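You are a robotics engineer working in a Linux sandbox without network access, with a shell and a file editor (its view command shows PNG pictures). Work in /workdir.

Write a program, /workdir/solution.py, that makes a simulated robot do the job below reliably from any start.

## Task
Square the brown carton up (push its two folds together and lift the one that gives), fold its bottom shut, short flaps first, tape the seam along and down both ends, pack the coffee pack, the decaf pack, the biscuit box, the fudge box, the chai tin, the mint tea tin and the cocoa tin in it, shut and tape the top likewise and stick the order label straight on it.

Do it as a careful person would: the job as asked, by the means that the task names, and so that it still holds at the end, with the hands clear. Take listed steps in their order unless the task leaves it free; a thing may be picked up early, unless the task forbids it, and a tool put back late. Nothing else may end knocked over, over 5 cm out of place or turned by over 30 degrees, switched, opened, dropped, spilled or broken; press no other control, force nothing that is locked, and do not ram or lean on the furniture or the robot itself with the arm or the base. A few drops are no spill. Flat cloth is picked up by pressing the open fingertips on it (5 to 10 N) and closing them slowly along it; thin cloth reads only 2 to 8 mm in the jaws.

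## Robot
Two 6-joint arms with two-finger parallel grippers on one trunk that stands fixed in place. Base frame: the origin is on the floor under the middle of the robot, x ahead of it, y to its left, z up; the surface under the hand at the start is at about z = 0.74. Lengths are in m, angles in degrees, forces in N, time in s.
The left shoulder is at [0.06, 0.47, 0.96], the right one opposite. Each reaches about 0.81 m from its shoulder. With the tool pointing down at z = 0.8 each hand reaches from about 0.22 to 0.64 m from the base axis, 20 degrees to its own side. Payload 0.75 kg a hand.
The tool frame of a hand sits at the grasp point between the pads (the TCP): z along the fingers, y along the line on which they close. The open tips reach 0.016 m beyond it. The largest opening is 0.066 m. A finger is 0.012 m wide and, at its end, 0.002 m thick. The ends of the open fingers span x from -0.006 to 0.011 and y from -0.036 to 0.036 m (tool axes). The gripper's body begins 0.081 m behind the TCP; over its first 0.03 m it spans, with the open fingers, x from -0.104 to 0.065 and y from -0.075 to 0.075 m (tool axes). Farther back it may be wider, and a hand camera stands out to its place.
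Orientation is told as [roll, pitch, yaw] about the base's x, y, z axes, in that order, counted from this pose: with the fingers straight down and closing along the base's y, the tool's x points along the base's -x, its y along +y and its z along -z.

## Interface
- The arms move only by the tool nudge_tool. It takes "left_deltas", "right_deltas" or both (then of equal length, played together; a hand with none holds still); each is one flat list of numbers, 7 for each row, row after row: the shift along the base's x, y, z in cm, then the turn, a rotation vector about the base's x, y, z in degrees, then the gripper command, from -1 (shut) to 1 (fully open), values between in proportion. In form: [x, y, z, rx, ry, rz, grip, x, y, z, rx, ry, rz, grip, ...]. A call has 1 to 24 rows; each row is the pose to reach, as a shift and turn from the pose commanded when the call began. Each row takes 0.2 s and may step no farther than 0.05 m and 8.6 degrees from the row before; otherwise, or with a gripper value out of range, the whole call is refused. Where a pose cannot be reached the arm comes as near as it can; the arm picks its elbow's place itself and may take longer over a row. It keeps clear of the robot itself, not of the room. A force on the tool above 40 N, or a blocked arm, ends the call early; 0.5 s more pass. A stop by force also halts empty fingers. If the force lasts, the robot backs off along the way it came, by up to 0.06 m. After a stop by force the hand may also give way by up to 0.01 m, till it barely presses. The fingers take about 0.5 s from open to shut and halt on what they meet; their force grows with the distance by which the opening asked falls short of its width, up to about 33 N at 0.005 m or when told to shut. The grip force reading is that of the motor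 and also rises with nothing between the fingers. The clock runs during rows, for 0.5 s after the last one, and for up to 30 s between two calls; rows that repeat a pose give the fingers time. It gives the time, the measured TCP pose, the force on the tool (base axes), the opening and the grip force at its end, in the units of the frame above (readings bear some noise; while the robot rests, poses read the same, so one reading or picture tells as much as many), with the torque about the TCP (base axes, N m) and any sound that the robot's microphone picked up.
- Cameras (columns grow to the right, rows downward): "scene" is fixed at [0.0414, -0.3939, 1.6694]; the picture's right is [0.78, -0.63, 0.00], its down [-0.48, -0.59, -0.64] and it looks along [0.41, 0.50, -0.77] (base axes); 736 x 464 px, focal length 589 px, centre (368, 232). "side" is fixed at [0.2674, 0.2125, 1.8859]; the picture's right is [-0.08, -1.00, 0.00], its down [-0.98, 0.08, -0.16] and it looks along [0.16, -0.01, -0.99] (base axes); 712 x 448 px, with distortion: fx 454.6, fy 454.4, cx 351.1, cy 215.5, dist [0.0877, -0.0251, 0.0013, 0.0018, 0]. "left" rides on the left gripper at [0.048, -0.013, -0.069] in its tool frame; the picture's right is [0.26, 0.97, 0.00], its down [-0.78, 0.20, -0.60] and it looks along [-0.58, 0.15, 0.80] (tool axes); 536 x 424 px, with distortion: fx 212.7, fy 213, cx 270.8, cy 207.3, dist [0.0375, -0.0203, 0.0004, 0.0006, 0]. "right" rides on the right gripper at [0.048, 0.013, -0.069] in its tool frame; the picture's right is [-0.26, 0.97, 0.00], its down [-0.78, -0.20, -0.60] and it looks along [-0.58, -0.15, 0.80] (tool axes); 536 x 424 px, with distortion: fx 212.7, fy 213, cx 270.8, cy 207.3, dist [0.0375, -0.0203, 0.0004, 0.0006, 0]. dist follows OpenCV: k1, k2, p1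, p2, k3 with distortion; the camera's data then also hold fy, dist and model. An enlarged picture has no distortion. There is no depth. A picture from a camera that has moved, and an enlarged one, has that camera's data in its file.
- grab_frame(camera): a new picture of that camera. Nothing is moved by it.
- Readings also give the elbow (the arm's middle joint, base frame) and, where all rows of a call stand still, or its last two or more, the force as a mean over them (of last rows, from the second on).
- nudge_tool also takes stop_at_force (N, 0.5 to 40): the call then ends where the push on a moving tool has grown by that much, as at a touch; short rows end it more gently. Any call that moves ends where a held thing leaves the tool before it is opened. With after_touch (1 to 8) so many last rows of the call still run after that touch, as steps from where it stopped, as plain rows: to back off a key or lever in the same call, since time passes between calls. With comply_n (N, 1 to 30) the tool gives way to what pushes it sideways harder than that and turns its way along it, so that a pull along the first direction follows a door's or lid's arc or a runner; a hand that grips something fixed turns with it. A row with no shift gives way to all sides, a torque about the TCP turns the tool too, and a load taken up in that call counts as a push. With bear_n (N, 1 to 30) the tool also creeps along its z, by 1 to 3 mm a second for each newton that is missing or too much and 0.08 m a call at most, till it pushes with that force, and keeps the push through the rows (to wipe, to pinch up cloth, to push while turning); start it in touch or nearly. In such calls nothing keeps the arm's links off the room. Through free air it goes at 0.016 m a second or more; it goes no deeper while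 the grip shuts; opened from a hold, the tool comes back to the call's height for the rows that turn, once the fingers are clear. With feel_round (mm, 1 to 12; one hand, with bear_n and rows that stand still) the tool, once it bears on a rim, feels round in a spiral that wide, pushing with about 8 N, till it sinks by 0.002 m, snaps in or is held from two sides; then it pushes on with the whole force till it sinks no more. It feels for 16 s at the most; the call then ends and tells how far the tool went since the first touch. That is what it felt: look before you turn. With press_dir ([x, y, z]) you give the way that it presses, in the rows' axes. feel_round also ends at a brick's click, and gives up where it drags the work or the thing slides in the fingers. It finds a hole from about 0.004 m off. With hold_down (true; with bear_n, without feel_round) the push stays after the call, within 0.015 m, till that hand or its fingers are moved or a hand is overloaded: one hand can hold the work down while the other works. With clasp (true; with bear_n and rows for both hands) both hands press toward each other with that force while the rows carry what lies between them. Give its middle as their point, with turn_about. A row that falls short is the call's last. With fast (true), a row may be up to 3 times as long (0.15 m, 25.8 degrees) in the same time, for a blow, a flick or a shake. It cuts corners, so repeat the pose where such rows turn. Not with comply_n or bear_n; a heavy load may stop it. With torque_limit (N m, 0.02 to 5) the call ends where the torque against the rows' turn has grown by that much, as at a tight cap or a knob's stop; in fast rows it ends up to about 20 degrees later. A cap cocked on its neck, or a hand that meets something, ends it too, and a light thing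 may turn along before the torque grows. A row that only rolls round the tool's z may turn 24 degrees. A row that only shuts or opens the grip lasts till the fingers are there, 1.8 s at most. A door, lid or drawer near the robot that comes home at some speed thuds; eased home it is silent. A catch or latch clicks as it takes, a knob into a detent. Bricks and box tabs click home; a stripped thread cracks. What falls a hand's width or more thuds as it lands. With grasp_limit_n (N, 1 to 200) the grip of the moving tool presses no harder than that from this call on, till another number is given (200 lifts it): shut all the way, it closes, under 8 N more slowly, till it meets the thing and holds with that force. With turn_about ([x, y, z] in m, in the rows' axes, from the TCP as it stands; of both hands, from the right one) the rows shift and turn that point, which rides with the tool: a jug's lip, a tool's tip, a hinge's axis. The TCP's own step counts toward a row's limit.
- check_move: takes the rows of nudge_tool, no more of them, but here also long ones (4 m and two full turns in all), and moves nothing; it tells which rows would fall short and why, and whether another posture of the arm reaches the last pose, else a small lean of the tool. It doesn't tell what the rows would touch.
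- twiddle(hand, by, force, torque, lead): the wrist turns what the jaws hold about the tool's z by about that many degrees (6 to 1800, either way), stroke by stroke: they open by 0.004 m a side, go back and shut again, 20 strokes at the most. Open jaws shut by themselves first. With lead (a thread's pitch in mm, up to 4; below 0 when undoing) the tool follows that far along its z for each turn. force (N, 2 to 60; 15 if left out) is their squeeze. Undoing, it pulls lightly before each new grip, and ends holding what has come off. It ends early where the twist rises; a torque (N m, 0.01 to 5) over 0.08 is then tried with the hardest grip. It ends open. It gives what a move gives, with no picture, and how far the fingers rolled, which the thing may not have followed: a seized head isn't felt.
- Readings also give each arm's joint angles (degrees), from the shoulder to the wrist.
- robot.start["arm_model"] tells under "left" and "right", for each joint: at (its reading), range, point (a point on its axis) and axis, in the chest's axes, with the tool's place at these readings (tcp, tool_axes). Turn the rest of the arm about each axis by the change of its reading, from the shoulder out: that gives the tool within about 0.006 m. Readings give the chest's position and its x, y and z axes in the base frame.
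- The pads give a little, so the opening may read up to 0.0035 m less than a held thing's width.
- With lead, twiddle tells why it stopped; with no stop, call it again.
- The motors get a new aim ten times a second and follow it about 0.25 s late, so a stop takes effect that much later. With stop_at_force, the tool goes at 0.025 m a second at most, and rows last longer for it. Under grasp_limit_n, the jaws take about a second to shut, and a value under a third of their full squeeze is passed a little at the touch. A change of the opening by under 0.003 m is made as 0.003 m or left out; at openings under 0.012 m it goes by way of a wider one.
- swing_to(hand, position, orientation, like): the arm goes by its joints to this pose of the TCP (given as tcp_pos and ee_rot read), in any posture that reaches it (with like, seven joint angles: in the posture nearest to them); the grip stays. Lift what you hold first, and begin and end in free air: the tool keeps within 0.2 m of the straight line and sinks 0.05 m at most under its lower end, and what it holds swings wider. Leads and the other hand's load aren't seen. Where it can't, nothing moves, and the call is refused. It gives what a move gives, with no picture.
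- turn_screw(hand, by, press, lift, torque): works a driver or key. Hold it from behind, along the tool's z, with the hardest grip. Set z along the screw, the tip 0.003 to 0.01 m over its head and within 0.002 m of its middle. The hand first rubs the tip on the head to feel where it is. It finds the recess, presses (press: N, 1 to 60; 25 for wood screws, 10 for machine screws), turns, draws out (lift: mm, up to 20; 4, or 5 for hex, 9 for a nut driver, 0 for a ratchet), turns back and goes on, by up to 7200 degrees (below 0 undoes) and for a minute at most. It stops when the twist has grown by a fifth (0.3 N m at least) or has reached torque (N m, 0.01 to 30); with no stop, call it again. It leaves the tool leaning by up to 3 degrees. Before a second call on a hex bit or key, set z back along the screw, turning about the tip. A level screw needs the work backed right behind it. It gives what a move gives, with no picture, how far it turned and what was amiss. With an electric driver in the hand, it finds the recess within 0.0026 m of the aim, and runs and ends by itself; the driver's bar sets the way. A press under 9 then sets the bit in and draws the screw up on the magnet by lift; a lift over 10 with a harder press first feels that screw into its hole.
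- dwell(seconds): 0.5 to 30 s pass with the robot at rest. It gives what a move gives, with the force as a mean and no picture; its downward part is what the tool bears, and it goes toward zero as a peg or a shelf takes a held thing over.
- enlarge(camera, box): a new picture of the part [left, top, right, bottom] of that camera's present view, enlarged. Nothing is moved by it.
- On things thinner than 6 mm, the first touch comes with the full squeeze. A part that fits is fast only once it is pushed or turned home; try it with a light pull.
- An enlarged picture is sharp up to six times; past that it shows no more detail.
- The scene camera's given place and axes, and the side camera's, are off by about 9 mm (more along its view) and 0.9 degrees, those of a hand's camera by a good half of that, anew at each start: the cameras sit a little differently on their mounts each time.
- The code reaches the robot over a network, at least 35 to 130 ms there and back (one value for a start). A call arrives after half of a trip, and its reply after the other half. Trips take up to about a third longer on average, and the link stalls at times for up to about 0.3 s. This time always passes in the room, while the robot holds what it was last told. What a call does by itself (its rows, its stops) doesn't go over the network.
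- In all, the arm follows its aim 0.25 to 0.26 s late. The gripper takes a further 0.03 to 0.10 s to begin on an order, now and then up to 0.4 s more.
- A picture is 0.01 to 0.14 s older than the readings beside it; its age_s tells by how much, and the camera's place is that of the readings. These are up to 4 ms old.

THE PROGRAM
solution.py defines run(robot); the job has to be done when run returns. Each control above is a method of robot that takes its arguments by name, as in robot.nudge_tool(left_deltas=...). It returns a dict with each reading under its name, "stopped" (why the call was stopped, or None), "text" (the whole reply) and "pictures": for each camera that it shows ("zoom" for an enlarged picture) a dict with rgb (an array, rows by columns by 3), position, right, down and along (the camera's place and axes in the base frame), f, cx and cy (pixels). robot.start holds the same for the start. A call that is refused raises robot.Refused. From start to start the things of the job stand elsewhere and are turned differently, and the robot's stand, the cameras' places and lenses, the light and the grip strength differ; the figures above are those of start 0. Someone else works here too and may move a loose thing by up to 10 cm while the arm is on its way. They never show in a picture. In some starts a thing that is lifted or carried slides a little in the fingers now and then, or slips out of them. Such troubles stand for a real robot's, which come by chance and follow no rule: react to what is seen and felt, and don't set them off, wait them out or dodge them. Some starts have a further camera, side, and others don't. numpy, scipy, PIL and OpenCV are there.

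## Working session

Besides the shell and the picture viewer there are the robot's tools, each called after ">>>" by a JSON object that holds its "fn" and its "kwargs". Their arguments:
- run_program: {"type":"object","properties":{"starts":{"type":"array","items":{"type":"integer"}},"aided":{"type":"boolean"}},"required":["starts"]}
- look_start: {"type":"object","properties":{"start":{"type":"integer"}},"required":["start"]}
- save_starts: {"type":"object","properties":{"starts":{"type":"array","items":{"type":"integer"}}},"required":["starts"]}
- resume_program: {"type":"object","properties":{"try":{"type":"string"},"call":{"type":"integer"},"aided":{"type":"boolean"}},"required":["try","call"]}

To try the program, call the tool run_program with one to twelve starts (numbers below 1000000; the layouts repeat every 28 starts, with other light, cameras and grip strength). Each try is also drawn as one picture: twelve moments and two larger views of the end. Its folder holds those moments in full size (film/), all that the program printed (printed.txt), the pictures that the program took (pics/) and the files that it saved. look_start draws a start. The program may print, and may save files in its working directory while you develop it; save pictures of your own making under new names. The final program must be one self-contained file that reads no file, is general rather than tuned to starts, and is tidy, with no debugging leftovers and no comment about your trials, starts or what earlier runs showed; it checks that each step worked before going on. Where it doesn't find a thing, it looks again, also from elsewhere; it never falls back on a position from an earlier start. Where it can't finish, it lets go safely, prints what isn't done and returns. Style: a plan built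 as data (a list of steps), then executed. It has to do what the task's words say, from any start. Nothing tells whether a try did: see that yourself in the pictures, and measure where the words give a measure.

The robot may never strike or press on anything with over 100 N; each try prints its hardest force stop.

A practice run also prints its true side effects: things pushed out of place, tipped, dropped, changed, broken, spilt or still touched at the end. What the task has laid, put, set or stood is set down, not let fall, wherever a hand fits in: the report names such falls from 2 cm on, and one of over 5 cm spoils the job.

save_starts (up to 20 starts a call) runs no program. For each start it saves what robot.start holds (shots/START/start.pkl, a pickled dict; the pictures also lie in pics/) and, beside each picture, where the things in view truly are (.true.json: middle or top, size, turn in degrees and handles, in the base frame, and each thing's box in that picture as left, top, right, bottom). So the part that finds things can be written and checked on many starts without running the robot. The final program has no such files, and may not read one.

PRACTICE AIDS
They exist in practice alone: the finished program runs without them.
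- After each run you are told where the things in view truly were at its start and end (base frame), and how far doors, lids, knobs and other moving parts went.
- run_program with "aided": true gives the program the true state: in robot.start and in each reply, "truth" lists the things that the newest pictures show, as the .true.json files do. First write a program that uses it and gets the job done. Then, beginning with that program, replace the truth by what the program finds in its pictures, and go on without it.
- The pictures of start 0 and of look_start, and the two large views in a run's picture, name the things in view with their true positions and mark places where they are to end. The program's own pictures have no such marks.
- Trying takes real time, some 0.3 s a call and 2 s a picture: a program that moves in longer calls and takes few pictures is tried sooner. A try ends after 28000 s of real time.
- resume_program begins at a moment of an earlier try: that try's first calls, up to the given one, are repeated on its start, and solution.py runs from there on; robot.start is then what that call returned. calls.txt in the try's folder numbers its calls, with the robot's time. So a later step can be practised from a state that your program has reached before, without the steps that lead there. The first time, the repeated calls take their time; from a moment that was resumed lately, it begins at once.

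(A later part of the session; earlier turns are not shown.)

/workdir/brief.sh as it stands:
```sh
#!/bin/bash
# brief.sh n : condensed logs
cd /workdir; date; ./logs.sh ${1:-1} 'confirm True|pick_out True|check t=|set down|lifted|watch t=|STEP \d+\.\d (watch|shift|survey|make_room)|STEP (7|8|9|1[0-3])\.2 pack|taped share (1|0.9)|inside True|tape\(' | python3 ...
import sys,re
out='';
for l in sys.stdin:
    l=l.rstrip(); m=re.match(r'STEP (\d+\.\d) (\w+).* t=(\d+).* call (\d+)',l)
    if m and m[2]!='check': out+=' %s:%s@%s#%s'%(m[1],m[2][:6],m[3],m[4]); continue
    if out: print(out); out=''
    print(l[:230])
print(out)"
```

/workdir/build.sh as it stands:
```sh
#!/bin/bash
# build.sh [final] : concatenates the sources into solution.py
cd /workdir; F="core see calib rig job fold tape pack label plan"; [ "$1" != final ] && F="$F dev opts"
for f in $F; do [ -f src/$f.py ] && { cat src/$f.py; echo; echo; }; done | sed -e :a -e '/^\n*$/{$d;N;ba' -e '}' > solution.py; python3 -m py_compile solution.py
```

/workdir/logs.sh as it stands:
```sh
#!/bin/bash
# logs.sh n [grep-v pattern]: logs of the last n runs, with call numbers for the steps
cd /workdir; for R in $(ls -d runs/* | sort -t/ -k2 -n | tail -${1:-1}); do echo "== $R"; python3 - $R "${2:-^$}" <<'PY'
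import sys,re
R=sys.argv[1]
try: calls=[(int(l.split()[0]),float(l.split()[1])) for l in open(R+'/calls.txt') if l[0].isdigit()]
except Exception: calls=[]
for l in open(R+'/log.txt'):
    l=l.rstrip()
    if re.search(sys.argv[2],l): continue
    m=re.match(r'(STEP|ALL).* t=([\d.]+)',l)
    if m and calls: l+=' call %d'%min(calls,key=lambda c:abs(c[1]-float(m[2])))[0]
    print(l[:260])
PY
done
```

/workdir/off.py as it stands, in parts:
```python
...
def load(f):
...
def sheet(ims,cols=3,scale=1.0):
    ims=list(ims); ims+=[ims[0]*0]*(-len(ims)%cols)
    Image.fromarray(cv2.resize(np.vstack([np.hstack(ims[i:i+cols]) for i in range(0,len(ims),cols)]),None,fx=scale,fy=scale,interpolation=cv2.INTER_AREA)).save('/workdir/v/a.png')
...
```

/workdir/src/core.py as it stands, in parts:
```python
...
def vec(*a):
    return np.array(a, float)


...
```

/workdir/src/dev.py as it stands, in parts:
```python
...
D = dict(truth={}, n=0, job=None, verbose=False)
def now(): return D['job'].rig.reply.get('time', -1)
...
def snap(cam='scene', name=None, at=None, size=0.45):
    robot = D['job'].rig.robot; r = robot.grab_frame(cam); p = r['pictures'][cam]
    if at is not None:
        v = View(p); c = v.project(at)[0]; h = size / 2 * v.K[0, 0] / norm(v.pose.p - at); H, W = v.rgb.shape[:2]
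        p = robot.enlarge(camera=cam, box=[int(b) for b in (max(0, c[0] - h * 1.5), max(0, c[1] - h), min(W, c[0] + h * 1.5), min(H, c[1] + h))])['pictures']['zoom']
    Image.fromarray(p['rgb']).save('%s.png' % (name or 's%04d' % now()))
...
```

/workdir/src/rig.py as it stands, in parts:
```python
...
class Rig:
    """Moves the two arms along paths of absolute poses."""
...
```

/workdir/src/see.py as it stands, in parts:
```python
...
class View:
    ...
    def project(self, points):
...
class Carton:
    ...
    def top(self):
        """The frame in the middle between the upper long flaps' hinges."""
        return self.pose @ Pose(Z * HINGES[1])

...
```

```bash
cd /workdir; ./brief.sh 4
```

```text
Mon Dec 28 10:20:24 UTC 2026
== runs/131_start0
 2.0:square@31#22 3.0:stand_@86#44 4.1:fold_s@109#56 5.1:fold_l@150#80 5.2:take_g@168#92 5.3:tape@181#102
  >> t=233.1 heard: snap
 5.4:put_gu@238#144 6.0:turn_o@266#159
   taped share 0.04
   turn fudge box (632,139,56)
   turned t=445 (579,162,54)
   turn fudge box (579,162,54)
   turned t=464 (590,153,42)
   turn fudge box (590,153,42)
   turned t=480 (598,141,33)
 14.2:fold_s@639#404
STEP 14.3 check false t=666.7 call 419
   FAILED t=666.7 | l p(386,210,1090) e(0,2,6) r1.5 F(6,-4,1) o65.9 | r p(381,-282,1099) e(-3,3,6) r1.0 F(7,2,2) o65.9
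    est (385,-46,793) y-65 sh87 U(35,1,75,-1) | err(-6,-1,1) 0.1 up(0,0,10) phi88 lT=83 rT=78
fold the top's short flaps: it didn't work
   recovered t=675
STEP 14.3 check false t=674.7 call 428
 14.2:fold_s@676#431
STEP 14.3 check false t=701.3 call 444
   FAILED t=701.3 | l p(390,209,1088) e(3,2,4) r1.4 F(7,-2,1) o65.9 | r p(385,-286,1101) e(1,1,8) r0.9 F(7,1,1) o65.5
    est (385,-45,793) y-65 sh87 U(32,2,75,-1) | err(-6,0,1) -0.1 up(0,0,10) phi88 lT=83 rT=78
fold the top's short flaps: it didn't work
   recovered t=709
STEP 14.3 check false t=709.2 call 453
 14.2:fold_s@710#456 15.0:trap_s@736#470 16.1:fold_l@784#501
  >> t=795.2 stopped in row 12 (left hand): the force on the tool passed its limit at 40 N (the readings are from after the stop); the commanded pose is now the measured one
   FAILED t=795.2 | l p(360,6,899) e(0,0,0) r0.0 F(1,-2,2) o65.9 | r p(316,-135,929) e(0,0,0) r0.0 F(-2,-2,0) o0.0
    est (393,-53,793) y-21 sh87 U(77,39,82,1) | err(-20,8,1) -2.3 up(0,0,10) phi88 bT=3 fT=51 lB=90 lT=89 rT=86
quit: stopped in row 12 (left hand): the force on the tool passed its limit at 40 N (the readings are from after the stop); the commanded pose is now the measured one
== runs/131_start1
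 2.0:square@29#22 3.0:stand_@85#46 4.1:fold_s@108#58 5.1:fold_l@149#84 5.2:take_g@166#94 5.3:tape@179#105
  >> t=226.2 heard: snap
 5.4:put_gu@231#146 6.0:turn_o@258#162
   taped share 0.04
  >> t=526.5 stopped in row 6 (left hand): the held thing left the tool; the commanded pose is now the measured one
   FAILED t=526.5 | l p(363,209,868) e(0,0,0) r0.0 F(0,0,0) o29.4 | r p(371,-321,1067) e(0,0,0) r0.0 F(1,0,0) o65.9
    est (385,-51,793) y-55 sh87 U(1,2,-8,1) | err(0,2,0) -0.6 up(0,0,10) phi88 fB=90 lB=90
pack the cocoa tin: stopped in row 6 (left hand): the held thing left the tool; the commanded pose is now the measured one
   spare place cocoa tin (365,200,0)
   recovered t=540
STEP 13.3 check false t=542.4 call 358
   inside False fit 0.52 at(-56,-2,-78) yaw 0 tilt 0
   pick_out False q0.48 coco(9,241,42)
   pick_out False q0.48 coco(9,241,42)
   pick_out False q0.48 coco(9,241,42)
   pick_out False q0.48 coco(9,241,42)
   pick_out False q0.48 coco(9,241,42)
   pick_out False q0.48 coco(9,241,42)
 14.2:fold_s@643#431 15.0:trap_s@672#446 16.1:fold_l@715#474 16.2:take_g@736#486 16.3:tape@747#495
  >> t=761.3 heard: snap, rip
  >> t=792.4 heard: rip, snap, rip
  >> t=795.1 heard: snap
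 16.4:put_gu@797#534 17.0:take_l@823#550 17.1:stick_@843#563
   labelled True label at(0,-50,1) yaw 0.5 tilt 0 est (390,-56,793) y-22 sh86 U(88,90,88,90) | err(0,2,1) -1.2 up(0,0,10) phi88 bT=90 fT=90 lT=90 rT=90
ALL DONE t=886 real 931 call 583
== runs/131_start2
 2.0:square@29#22 3.0:stand_@85#46 4.1:fold_s@108#57 5.1:fold_l@149#82 5.2:take_g@166#93 5.3:tape@181#103
  >> t=231.7 heard: snap
 5.4:put_gu@236#143 6.0:turn_o@268#158
   taped share 0.00
   turn decaf pack (634,223,70)
   turned t=370 (594,234,-81)
   spare place decaf pack (490,450,0)
 14.2:fold_s@618#384 15.0:trap_s@644#398 16.1:fold_l@690#428 16.2:take_g@712#441 16.3:tape@728#452
  >> t=777.1 heard: rip, snap, rip
  >> t=779.8 heard: snap
 16.4:put_gu@782#490 17.0:take_l@814#506 17.1:stick_@834#516
   labelled True label at(3,-44,1) yaw -0.6 tilt 0 est (394,-53,793) y-22 sh87 U(87,89,88,90) | err(-4,0,1) -0.7 up(0,0,10) phi88 bT=90 fT=90 lT=90 rT=90
ALL DONE t=864 real 933 call 532
== runs/131_start3
   turn fudge box (573,2,-92)
   turned t=68 (596,-2,67)
   spare place fudge box (590,-225,60)
 2.0:square@93#53 3.0:stand_@133#74 4.1:fold_s@157#87 5.1:fold_l@198#112 5.2:take_g@218#125 5.3:tape@233#135
  >> t=292.0 heard: snap
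 5.4:put_gu@294#178 6.0:turn_o@327#194
   taped share 0.00
 14.2:fold_s@640#396 15.0:trap_s@668#411 16.1:fold_l@713#440 16.2:take_g@736#453 16.3:tape@753#464
  >> t=772.3 heard: snap, rip
  >> t=804.2 heard: rip, snap, rip
  >> t=807.0 heard: snap
 16.4:put_gu@809#504 17.0:take_l@843#521 17.1:stick_@858#532
   labelled True label at(-8,-50,1) yaw 0.3 tilt 0 est (391,-53,793) y-22 sh86 U(88,94,89,93) | err(1,1,1) -0.9 up(0,0,10) phi88 bT=90 fT=90 lT=90 rT=90
ALL DONE t=891 real 930 call 554
```

```bash
cd /workdir; ls runs/131_start1 | head -30 | tr '\n' ' '; ls runs/131_start1/film | tr '\n' ' '; cat mont.py uv.py; python3 mont.py v/a.png 2 0.62 1.0 runs/131_start1/end.png runs/131_start2/end.png runs/131_start3/end.png runs/131_start0/s0795.png
```

```text
calls.txt end.png film film.png log.txt pics printed.txt s0526.png solution.py v0049_confirm.pkl v0085_watch.pkl v0094_confirm.pkl v0108_watch.pkl v0111_confirm.pkl v0131_watch.pkl v0136_confirm.pkl v0149_watch.pkl v0153_confirm.pkl v0166_watch.pkl v0172_confirm.pkl v0174_confirm.pkl v0179_gun.pkl v0188_gun.pkl v0197_gun.pkl v0219_gun.pkl v0240_gun.pkl v0245_confirm.pkl v0252_tape.pkl v0252_watch.pkl v0255_tape.pkl 00_0s.png 01_54s.png 02_85s.png 03_126s.png 04_183s.png 05_226s.png 06_314s.png 07_393s.png 08_527s.png 09_724s.png 10_805s.png 11_886s.png import sys
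from PIL import Image, ImageDraw
def mont(files,out,cols=2,scale=1.0,gain=1.0,labels=True):
    import numpy as np, os
    ims=[Image.open(f).convert('RGB') for f in files]
    if gain!=1.0: ims=[Image.fromarray((255*(np.asarray(i)/255.)**(1/gain)).astype('uint8')) for i in ims]
    if scale!=1: ims=[i.resize((int(i.width*scale),int(i.height*scale)),Image.LANCZOS) for i in ims]
    w=max(i.width for i in ims);h=max(i.height for i in ims)
    rows=(len(ims)+cols-1)//cols
    W=Image.new('RGB',(cols*w,rows*h))
    for k,(i,f) in enumerate(zip(ims,files)):
        if labels: ImageDraw.Draw(i).text((3,3),os.path.basename(f),fill=(255,255,0))
        W.paste(i,((k%cols)*w,(k//cols)*h))
    W.save(out)
if __name__=='__main__':
    a=sys.argv
    mont(a[5:],a[1],int(a[2]),float(a[3]),float(a[4]))
from off import *
ims=[]
for pat in sys.argv[2:]:
  for f in sorted(glob.glob('runs/%s*/%s*.pkl'%(sys.argv[1],pat))):
    V,d=load(f); print(f,len(V))
    ims+=[draw(v,carton) for v in V]
sheet(ims,3 if len(ims)>4 else 2,0.9 if len(ims)>4 else 1.1)
```

View /workdir/v/a.png

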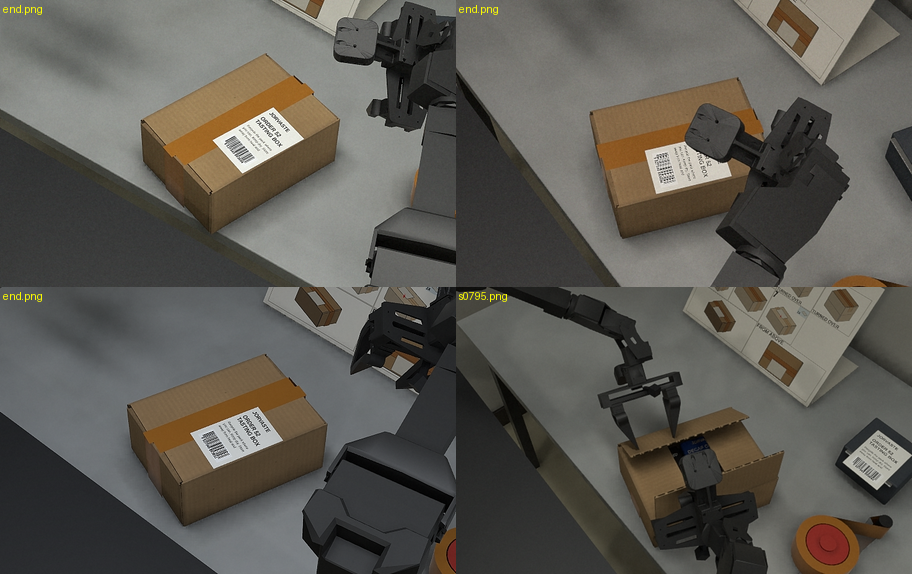

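```bash
cd /workdir; sed -n 495,536p runs/131_start1/calls.txt | cut -c1-70 | awk '{printf "%s %s %s | ", $1,$2,$4}'; echo; grep -A14 'STEP 16.3' runs/131_start1/log.txt | cut -c1-200; cat > src/opts.py <<'E'
STOP=(16,4); MOST_FAILS=0; D["verbose"]=1
_t=Rig.take
def _t3(self,reply):
    _t(self,reply)
    if D.get('taping') and ('snap' in reply['text'] or 755<now()<764 or now()>786):
        r=D['job'].right; snap('scene',None,r.pose@r.in_hand@D['job'].gun.contact,0.22)
Rig.take=_t3
E
./build.sh
```

```text
495 747.0 nudge_tool | 496 747.1 grab_frame | 497 750.8 nudge_tool | 498 753.9 nudge_tool | 499 755.5 nudge_tool | 500 755.5 grab_frame | 501 756.6 nudge_tool | 502 757.3 nudge_tool | 503 758.5 nudge_tool | 504 759.3 nudge_tool | 505 760.3 nudge_tool | 506 761.3 nudge_tool | 507 762.3 nudge_tool | 508 763.7 nudge_tool | 509 765.2 nudge_tool | 510 765.3 grab_frame | 511 766.3 nudge_tool | 512 767.7 nudge_tool | 513 768.4 nudge_tool | 514 769.6 nudge_tool | 515 770.8 nudge_tool | 516 772.2 nudge_tool | 517 775.3 nudge_tool | 518 777.3 nudge_tool | 519 778.7 nudge_tool | 520 780.0 nudge_tool | 521 781.4 nudge_tool | 522 782.8 nudge_tool | 523 784.0 nudge_tool | 524 785.5 nudge_tool | 525 787.4 nudge_tool | 526 787.5 grab_frame | 527 788.5 nudge_tool | 528 789.6 nudge_tool | 529 790.4 nudge_tool | 530 791.4 nudge_tool | 531 792.4 nudge_tool | 532 793.5 nudge_tool | 533 795.1 nudge_tool | 534 797.5 nudge_tool | 535 801.1 nudge_tool | 536 804.6 nudge_tool | 
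STEP 16.3 tape 0.07 t=747.0
   check t=756 q0.82 gun (0,-1,4) [-0.4  1.4  0.5] err (0,-1,-1) yaw 0.1 tilt -0.1
  >> t=761.3 heard: snap, rip
   check t=765 q0.70 gun (1,-1,4) [0.3 3.6 2. ] err (1,0,-1) yaw 0.2 tilt 0.0
   check t=787 q0.65 gun (1,-2,4) [0.6 3.7 1.7] err (1,2,0) yaw 0.1 tilt 0.9
  >> t=792.4 heard: rip, snap, rip
  >> t=795.1 heard: snap
STEP 16.4 put_gun  t=797.5
   check t=805 q0.80 gun (0,0,3) [-0.7  6.8  0.8] err (0,3,2) yaw 1.0 tilt 0.5
   set down t=809.3 | r p(413,-399,769) e(-2,1,-2) r0.5 F(-2,-2,4) o51.8
   confirm True q0.90 tape(3,3,0)
   watch t=817 m0.98 q0.92 n2 est (390,-56,793) y-22 sh86 U(88,90,88,90) | err(0,2,1) -1.2 up(0,0,10) phi88 bT=90 fT=90 lT=90 rT=90
   taped share 1.00
   taped share 1.00
   taped share 1.00
```

>>> {"fn": "resume_program", "kwargs": {"try": "131_start1", "call": 495, "aided": true}}

```text
start 1: the program ran to its end; ended at 803 s after 74 calls; force stops 0; side effects: tp gun is still touched; picture: runs/132_start1/film.png
truly, at the start (base frame, m): brown carton middle [0.408, 0.033, 0.742], turned -78.0 degrees; coffee pack middle [0.328, 0.335, 0.757], turned 0.0 degrees; brown carton inside top [0.365, 0.023, 0.828], turned -78.0 degrees; decaf pack middle [0.347, 0.465, 0.757], turned 122.0 degrees; biscuit box middle [0.499, 0.283, 0.755], turned 96.0 degrees; fudge box middle [0.666, 0.375, 0.754], turned 103.0 degrees; chai tin middle [0.64, 0.279, 0.758], turned -71.0 degrees; mint tea tin middle [0.449, 0.468, 0.758], turned 162.0 degrees; cocoa tin middle [0.361, 0.208, 0.758], turned -166.0 degrees; order label middle [0.73, -0.256, 0.815], turned -62.0 degrees; brown carton front bottom flap middle [0.316, 0.013, 0.742], turned to 0.0 degrees (shut 90.0, open 0.0); brown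 carton back bottom flap middle [0.352, -0.153, 0.752], turned to 0.0 degrees (shut 90.0, open 0.0); brown carton left bottom flap middle [0.313, 0.048, 0.749], turned to 0.0 degrees (shut 90.0, open 0.0); brown carton back wall middle [0.443, -0.133, 0.752], turned to 178.0 degrees (shut 90.0, open 0.0); brown carton left wall middle [0.401, 0.067, 0.749], turned to 2.0 degrees (shut 90.0, open 0.0); brown carton front top flap middle [0.5, 0.052, 0.742], turned to 0.0 degrees (shut 90.0, open 0.0)
truly, at the end (base frame, m): brown carton middle [0.418, 0.025, 0.792], turned -20.0 degrees; coffee pack middle [0.366, 0.015, 0.764], turned -19.0 degrees; brown carton inside top [0.388, -0.056, 0.748], turned -20.0 degrees; decaf pack middle [0.458, -0.02, 0.764], turned -20.0 degrees; biscuit box middle [0.325, -0.098, 0.762], turned 161.0 degrees; fudge box middle [0.426, -0.137, 0.761], turned 160.0 degrees; chai tin middle [0.445, -0.081, 0.765], turned -110.0 degrees; mint tea tin middle [0.388, -0.057, 0.762], turned 160.0 degrees; cocoa tin middle [0.337, -0.04, 0.765], turned 159.0 degrees; order label middle [0.73, -0.256, 0.815], turned -62.0 degrees; red tape gun middle [0.187, 0.024, 1.017], turned -21.0 degrees; brown carton front top flap middle [0.403, -0.015, 0.843], turned to 90.3 degrees (shut 90.0, open 0.0); brown carton left top flap middle [0.317, -0.029, 0.839], turned to 90.0 degrees (shut 90.0, open 0.0); brown carton right top flap middle [0.464, -0.086, 0.839], turned to 90.0 degrees (shut 90.0, open 0.0); brown carton back top flap middle [0.379, -0.099, 0.843], turned to 90.2 degrees (shut 90.0, open 0.0); brown carton front bottom flap middle [0.403, -0.015, 0.742], turned to 90.0 degrees (shut 90.0, open 0.0)
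truly, parts that move: brown carton front bottom flap turns from 90 (shut) to 0 (open) degrees: 0 at the start, 0 to 90.4 on the way, 90 at the end; brown carton back bottom flap turns from 90 (shut) to 0 (open) degrees: 0 at the start, -0.2 to 90.3 on the way, 90.1 at the end; brown carton left bottom flap turns from 90 (shut) to 0 (open) degrees: 0 at the start, 0 to 154.4 on the way, 89.7 at the end; brown carton back wall turns from 90 (shut) to 0 (open) degrees: 178 at the start, 45 to 178 on the way, 92.2 at the end; brown carton left wall turns from 90 (shut) to 0 (open) degrees: 2 at the start, 2 to 135 on the way, 87.8 at the end; brown carton front top flap turns from 90 (shut) to 0 (open) degrees: 0 at the start, 0 to 90.3 on the way, 90.3 at the end; brown carton back top flap turns from 90 (shut) to 0 (open) degrees: 0 at the start, -3 to 90.3 on the way, 90.2 at the end; brown carton left top flap turns from 90 (shut) to 0 (open) degrees: 0 at the start, -0.2 to 129.5 on the way, 90 at the end
```

```bash
cd /workdir; ./logs.sh 1 | cut -c1-150; ls runs/132*/*.png
```

```text
== runs/132_start1
resume (np.float64(0.0), (16, 3))
STEP 16.3 tape 0.07 t=747.0 call 495
     t=750.5 roller (400,-318,31) tilt 42.2 skew -7.7 pitch 13 F(-3,-2,3) load 0.0 o21.8 left (1,5,1)
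     t=753.6 roller (166,6,-6) tilt -1.0 skew 1.0 pitch 72 F(-2,-2,-1) load 0.0 o21.8 left (1,5,1)
     t=755.2 roller (157,3,-69) tilt -0.7 skew 0.2 pitch 76 F(2,4,-2) load 0.0 o21.8 left (1,5,1)
   check t=755 q0.81 gun (0,-1,4) [-0.4  1.3  0.5] err (0,-1,-2) yaw 0.1 tilt 0.1
     t=756.6 roller (156,-2,-72) tilt 0.0 skew -0.1 pitch 76 F(-2,-2,-3) load 0.0 o21.8 left (1,5,1)
     t=758.1 roller (134,0,-77) tilt 0.7 skew 0.6 pitch 76 F(7,2,5) load 7.0 o21.8 left (1,5,1)
     t=759.2 roller (134,0,-77) tilt 0.7 skew 0.6 pitch 76 F(8,1,6) load 6.9 o21.8 left (1,5,1)
     t=760.5 roller (131,0,-56) tilt 0.9 skew 1.5 pitch 75 F(3,-3,5) load 6.4 o21.8 left (1,5,1)
     t=761.8 roller (127,3,-37) tilt 1.3 skew 2.8 pitch 73 F(4,-3,4) load 8.3 o22.1 left (1,5,1)
     t=763.1 roller (125,7,-19) tilt 1.2 skew 3.5 pitch 69 F(9,5,-1) load 9.1 o22.1 left (1,5,1) rip
     t=764.8 roller (135,0,-11) tilt 1.2 skew 0.3 pitch 69 F(-3,-3,6) load 0.0 o21.8 left (1,5,1)
     t=766.4 roller (112,2,19) tilt 0.8 skew 0.2 pitch 60 F(2,5,0) load 0.0 o21.8 left (1,5,1)
   check t=766 q0.71 gun (0,-2,4) [0.1 3.1 1.7] err (1,-1,-1) yaw -0.3 tilt -0.0
     t=767.5 roller (114,-1,20) tilt 0.2 skew -0.2 pitch 60 F(-1,-2,1) load 0.0 o21.8 left (1,5,1)
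     t=768.3 roller (112,-1,21) tilt -0.0 skew -0.2 pitch 60 F(-2,-2,4) load 0.0 o21.8 left (1,5,1)
     t=769.6 roller (107,-3,12) tilt 0.6 skew 0.5 pitch 60 F(2,5,5) load 11.0 o21.8 left (1,5,1) rip
     t=770.4 roller (107,-3,13) tilt 0.8 skew 0.8 pitch 59 F(1,4,10) load 12.9 o21.8 left (1,5,1)
     t=771.6 roller (86,-6,13) tilt 1.2 skew 0.8 pitch 56 F(1,3,8) load 12.6 o21.8 left (1,5,1) rip
     t=772.9 roller (61,-7,13) tilt 1.4 skew 0.6 pitch 54 F(-1,2,11) load 12.9 o21.8 left (1,5,1) rip
     t=774.0 roller (41,-6,13) tilt 1.3 skew 0.6 pitch 52 F(2,3,6) load 12.1 o21.8 left (1,5,1) rip
     t=777.2 roller (40,-7,13) tilt 1.3 skew 0.5 pitch 51 F(0,2,9) load 12.1 o21.8 left (-1,2,-2)
     t=779.0 roller (40,-7,13) tilt 1.3 skew 0.6 pitch 51 F(0,1,10) load 13.4 o21.8 left (0,2,4)
     t=780.4 roller (13,-8,13) tilt 1.9 skew 1.1 pitch 48 F(0,1,10) load 13.0 o21.8 left (0,2,4) rip
     t=781.7 roller (-17,-8,13) tilt 2.1 skew 0.9 pitch 44 F(2,-2,7) load 12.7 o21.8 left (0,2,4) rip
     t=783.1 roller (-48,-10,12) tilt 2.4 skew 0.7 pitch 41 F(1,-3,8) load 13.7 o21.8 left (0,2,4) rip
     t=784.5 roller (-77,-11,11) tilt 2.8 skew 0.7 pitch 38 F(4,-2,6) load 14.0 o21.8 left (0,2,4) rip
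     t=785.6 roller (-101,-11,10) tilt 3.4 skew 0.9 pitch 35 F(3,-2,8) load 15.4 o21.8 left (0,2,4) rip
     t=787.4 roller (-114,1,28) tilt -0.4 skew 0.1 pitch 33 F(2,-4,1) load 0.0 o21.8 left (0,2,4)
     t=789.5 roller (-145,0,-2) tilt -0.6 skew 0.2 pitch 29 F(-1,1,3) load 0.0 o21.8 left (0,2,4)
   check t=790 q0.64 gun (1,-2,4) [0.3 3.4 1.6] err (0,1,0) yaw 0.4 tilt -0.1
     t=790.8 roller (-147,-1,-12) tilt -0.1 skew -0.1 pitch 30 F(4,-3,-1) load 0.0 o21.8 left (0,2,4)
     t=792.4 roller (-132,0,-15) tilt -0.1 skew -0.1 pitch 30 F(-10,3,3) load 7.0 o21.8 left (0,2,4) rip
     t=793.4 roller (-132,0,-15) tilt -0.2 skew -0.1 pitch 30 F(-4,0,2) load 5.6 o21.8 left (0,2,4)
     t=794.7 roller (-132,1,-29) tilt -0.6 skew -0.5 pitch 31 F(-6,2,3) load 7.1 o21.8 left (0,2,4)
  >> t=796.1 heard: rip, snap, rip
     t=796.1 roller (-130,-1,-56) tilt -0.2 skew -0.9 pitch 35 F(-10,3,3) load 7.6 o21.8 left (-4,-3,4) rip
     t=797.6 roller (-165,1,-59) tilt 0.2 skew 0.3 pitch 50 F(-3,2,2) load 0.0 o21.8 left (-1,-1,4) rip
  >> t=799.5 heard: snap
     t=799.5 roller (-164,1,34) tilt 0.5 skew 0.1 pitch 50 F(-1,-2,0) load 0.0 o21.8 left (-1,-1,4)
     t=802.2 roller (-165,1,35) tilt 0.4 skew 0.1 pitch 50 F(0,-1,1) load 0.0 o21.8 left (4,2,-5)
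STEP 16.4 stop t=802.2 call 565
runs/132_start1/end.png
runs/132_start1/film.png
runs/132_start1/s0755.png
runs/132_start1/s0756.png
runs/132_start1/s0758.png
runs/132_start1/s0759.png
runs/132_start1/s0760.png
runs/132_start1/s0761.png
runs/132_start1/s0763.png
runs/132_start1/s0787.png
runs/132_start1/s0789.png
runs/132_start1/s0790.png
runs/132_start1/s0792.png
runs/132_start1/s0793.png
runs/132_start1/s0794.png
runs/132_start1/s0796.png
runs/132_start1/s0797.png
runs/132_start1/s0799.png
runs/132_start1/s0802.png
```

```bash
cd /workdir/runs/132_start1; python3 ../../mont.py ../../v/a.png 3 0.5 1.4 s0758.png s0760.png s0763.png s0790.png s0794.png s0796.png s0797.png s0799.png s0802.png
```

```text
(no output)
```

View /workdir/v/a.png

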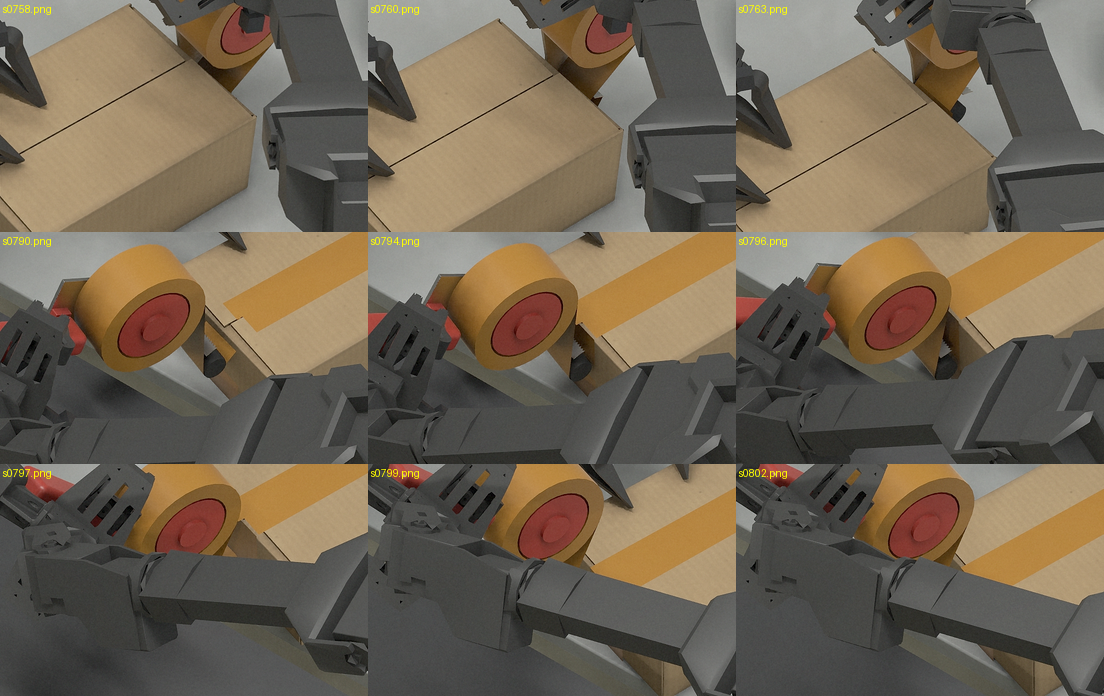

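```bash
cd /workdir; echo 'STOP=(16,4); MOST_FAILS=0; D["verbose"]=1' > src/opts.py; ./build.sh; cat > /tmp/t.py <<'E'
from off import *
ims=[]
for r in ('131_start1','131_start2','131_start3'):
    F=sorted(glob.glob('runs/%s/v*_tape.pkl'%r))
    for f in (F[1],F[2],F[-2],F[-1]):
        V,d=load(f); v=V[0]; k=[F[1],F[-2]].count(f)*2-1; c=v.project(carton.top@vec(k*0.12,0,-0.04))[0].astype(int)
        im=np.clip(v.rgb*1.6,0,255).astype(np.uint8)
        for z in (0.02,0.04,0.06,0.08):
            for y in (-0.032,0.032):
                p=v.project(carton.top@vec(k*0.1235,y,-z))[0]; cv2.circle(im,tuple(int(a) for a in p),1,(0,255,255),-1)
        im=cv2.copyMakeBorder(im,100,100,100,100,0)[c[1]+10:c[1]+190,c[0]+10:c[0]+190]; ims.append(cv2.resize(im,(270,270)))
sheet(ims,4)
E
./py /tmp/t.py
```

```text
(no output)
```

View /workdir/v/a.png

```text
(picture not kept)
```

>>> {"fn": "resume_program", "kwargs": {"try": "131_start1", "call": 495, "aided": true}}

```text
start 1: the program ran to its end; ended at 796 s after 39 calls; force stops 0; side effects: tp gun is still touched; picture: runs/133_start1/film.png
truly, at the start (base frame, m): brown carton middle [0.408, 0.033, 0.742], turned -78.0 degrees; coffee pack middle [0.328, 0.335, 0.757], turned 0.0 degrees; brown carton inside top [0.365, 0.023, 0.828], turned -78.0 degrees; decaf pack middle [0.347, 0.465, 0.757], turned 122.0 degrees; biscuit box middle [0.499, 0.283, 0.755], turned 96.0 degrees; fudge box middle [0.666, 0.375, 0.754], turned 103.0 degrees; chai tin middle [0.64, 0.279, 0.758], turned -71.0 degrees; mint tea tin middle [0.449, 0.468, 0.758], turned 162.0 degrees; cocoa tin middle [0.361, 0.208, 0.758], turned -166.0 degrees; order label middle [0.73, -0.256, 0.815], turned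 -62.0 degrees; brown carton front bottom flap middle [0.316, 0.013, 0.742], turned to 0.0 degrees (shut 90.0, open 0.0); brown carton back bottom flap middle [0.352, -0.153, 0.752], turned to 0.0 degrees (shut 90.0, open 0.0); brown carton left bottom flap middle [0.313, 0.048, 0.749], turned to 0.0 degrees (shut 90.0, open 0.0); brown carton back wall middle [0.443, -0.133, 0.752], turned to 178.0 degrees (shut 90.0, open 0.0); brown carton left wall middle [0.401, 0.067, 0.749], turned to 2.0 degrees (shut 90.0, open 0.0); brown carton front top flap middle [0.5, 0.052, 0.742], turned to 0.0 degrees (shut 90.0, open 0.0)
truly, at the end (base frame, m): brown carton middle [0.418, 0.025, 0.792], turned -20.0 degrees; order label middle [0.73, -0.256, 0.815], turned -62.0 degrees; red tape gun middle [0.188, 0.023, 1.018], turned -22.0 degrees; brown carton front top flap middle [0.403, -0.015, 0.843], turned to 90.3 degrees (shut 90.0, open 0.0); brown carton left top flap middle [0.318, -0.029, 0.839], turned to 90.0 degrees (shut 90.0, open 0.0); brown carton right top flap middle [0.464, -0.086, 0.839], turned to 90.0 degrees (shut 90.0, open 0.0); brown carton back top flap middle [0.379, -0.099, 0.843], turned to 90.2 degrees (shut 90.0, open 0.0); brown carton left wall middle [0.277, -0.015, 0.792], turned to 87.8 degrees (shut 90.0, open 0.0); brown carton right wall middle [0.505, -0.1, 0.792], turned to 87.8 degrees (shut 90.0, open 0.0); brown carton back wall middle [0.364, -0.14, 0.792], turned to 92.2 degrees (shut 90.0, open 0.0); carton leaflet middle [0.831, 0.133, 0.873], turned -96.0 degrees
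truly, parts that move: brown carton front bottom flap turns from 90 (shut) to 0 (open) degrees: 0 at the start, 0 to 0 on the way, 0 at the end; brown carton back bottom flap turns from 90 (shut) to 0 (open) degrees: 0 at the start, 0 to 90 on the way, 90 at the end; brown carton left bottom flap turns from 90 (shut) to 0 (open) degrees: 0 at the start, 0 to 0 on the way, 0 at the end; brown carton back wall turns from 90 (shut) to 0 (open) degrees: 178 at the start, 92.2 to 178 on the way, 92.2 at the end; brown carton left wall turns from 90 (shut) to 0 (open) degrees: 2 at the start, 2 to 87.8 on the way, 87.8 at the end; brown carton front top flap turns from 90 (shut) to 0 (open) degrees: 0 at the start, 0 to 90.3 on the way, 90.3 at the end; brown carton left top flap turns from 90 (shut) to 0 (open) degrees: 90 at the start, 90 to 90 on the way, 90 at the end; brown carton back top flap turns from 90 (shut) to 0 (open) degrees: 90.3 at the start, 90.2 to 90.3 on the way, 90.2 at the end
```

```bash
cd /workdir; ./logs.sh 1 | cut -c1-110 | sed -n '5,16p;28,50p'
```

```text
     t=753.6 roller (166,6,-6) tilt -1.0 skew 1.0 pitch 72 F(-2,-2,-1) load 0.0 o21.8 left (1,5,1)
     t=755.2 roller (157,3,-69) tilt -0.7 skew 0.2 pitch 76 F(2,4,-2) load 0.0 o21.8 left (1,5,1)
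   check t=755 q0.82 gun (-1,-1,4) [-0.4  1.3  0.5] err (0,-1,-2) yaw 0.1 tilt 0.1
     t=756.5 roller (155,-2,-72) tilt 0.4 skew 0.1 pitch 76 F(-2,-2,-3) load 0.0 o21.8 left (1,5,1)
     t=757.7 roller (135,0,-77) tilt 0.5 skew 0.7 pitch 76 F(7,2,5) load 7.0 o21.8 left (1,5,1)
     t=758.4 roller (134,0,-77) tilt 0.5 skew 0.7 pitch 76 F(8,1,6) load 6.8 o21.8 left (1,5,1)
     t=759.4 roller (132,1,-56) tilt 0.5 skew 1.4 pitch 75 F(3,-4,5) load 6.4 o21.8 left (1,5,1)
     t=760.6 roller (127,4,-37) tilt 0.9 skew 2.7 pitch 72 F(4,-3,5) load 8.2 o21.8 left (1,5,1) rip
     t=761.5 roller (126,6,-19) tilt 1.1 skew 3.6 pitch 69 F(8,5,0) load 9.1 o22.1 left (1,5,1) rip
     t=762.9 roller (136,0,-10) tilt 0.6 skew 0.1 pitch 69 F(-2,-4,5) load 0.0 o21.8 left (1,5,1)
     t=764.5 roller (113,3,19) tilt 0.4 skew 0.3 pitch 60 F(1,5,1) load 0.0 o21.8 left (1,5,1)
   check t=764 q0.69 gun (0,-1,4) [0.2 3.  1.7] err (1,-1,-1) yaw 0.3 tilt 0.4
     t=781.6 roller (-75,-11,11) tilt 2.9 skew 0.5 pitch 38 F(2,-2,8) load 14.5 o21.8 left (1,0,4) rip
     t=782.8 roller (-99,-11,9) tilt 2.8 skew 0.5 pitch 35 F(2,-3,8) load 14.9 o22.1 left (1,0,4) rip
     t=784.4 roller (-114,0,27) tilt -0.6 skew -0.3 pitch 33 F(2,-4,2) load 0.0 o21.8 left (1,0,4)
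     t=786.1 roller (-145,1,-4) tilt -0.7 skew 0.0 pitch 29 F(-1,1,3) load 0.0 o21.8 left (1,0,4)
   check t=786 q0.66 gun (1,-2,4) [0.5 3.5 1.7] err (1,2,1) yaw 0.5 tilt 0.2
     t=787.2 roller (-148,-1,-13) tilt -0.2 skew -0.2 pitch 30 F(3,-3,0) load 0.0 o21.8 left (1,0,4)
     t=788.4 roller (-132,1,-14) tilt -0.4 skew -0.5 pitch 30 F(-10,3,3) load 7.0 o21.8 left (-2,-3,4) rip
     t=789.1 roller (-132,1,-14) tilt -0.4 skew -0.4 pitch 30 F(-5,2,3) load 5.6 o21.8 left (-2,-3,4)
     t=790.2 roller (-131,1,-29) tilt -0.6 skew -0.4 pitch 31 F(-7,2,3) load 6.7 o21.8 left (-2,-3,4)
  >> t=791.2 heard: rip, snap, rip
     t=791.2 roller (-130,-1,-55) tilt -0.1 skew -0.9 pitch 35 F(-9,3,2) load 6.8 o21.8 left (-2,-3,4) rip
     t=792.4 roller (-164,0,-58) tilt 0.1 skew -0.0 pitch 50 F(-3,3,2) load 0.0 o21.8 left (-1,-2,4)
  >> t=793.9 heard: snap
     t=793.9 roller (-163,1,35) tilt 0.5 skew 0.1 pitch 50 F(1,-1,-1) load 0.0 o21.8 left (-1,-2,4)
     t=796.3 roller (-163,1,36) tilt 0.4 skew -0.0 pitch 50 F(0,-1,0) load 0.0 o21.8 left (3,1,-6)
STEP 16.4 stop t=796.3 call 532
```

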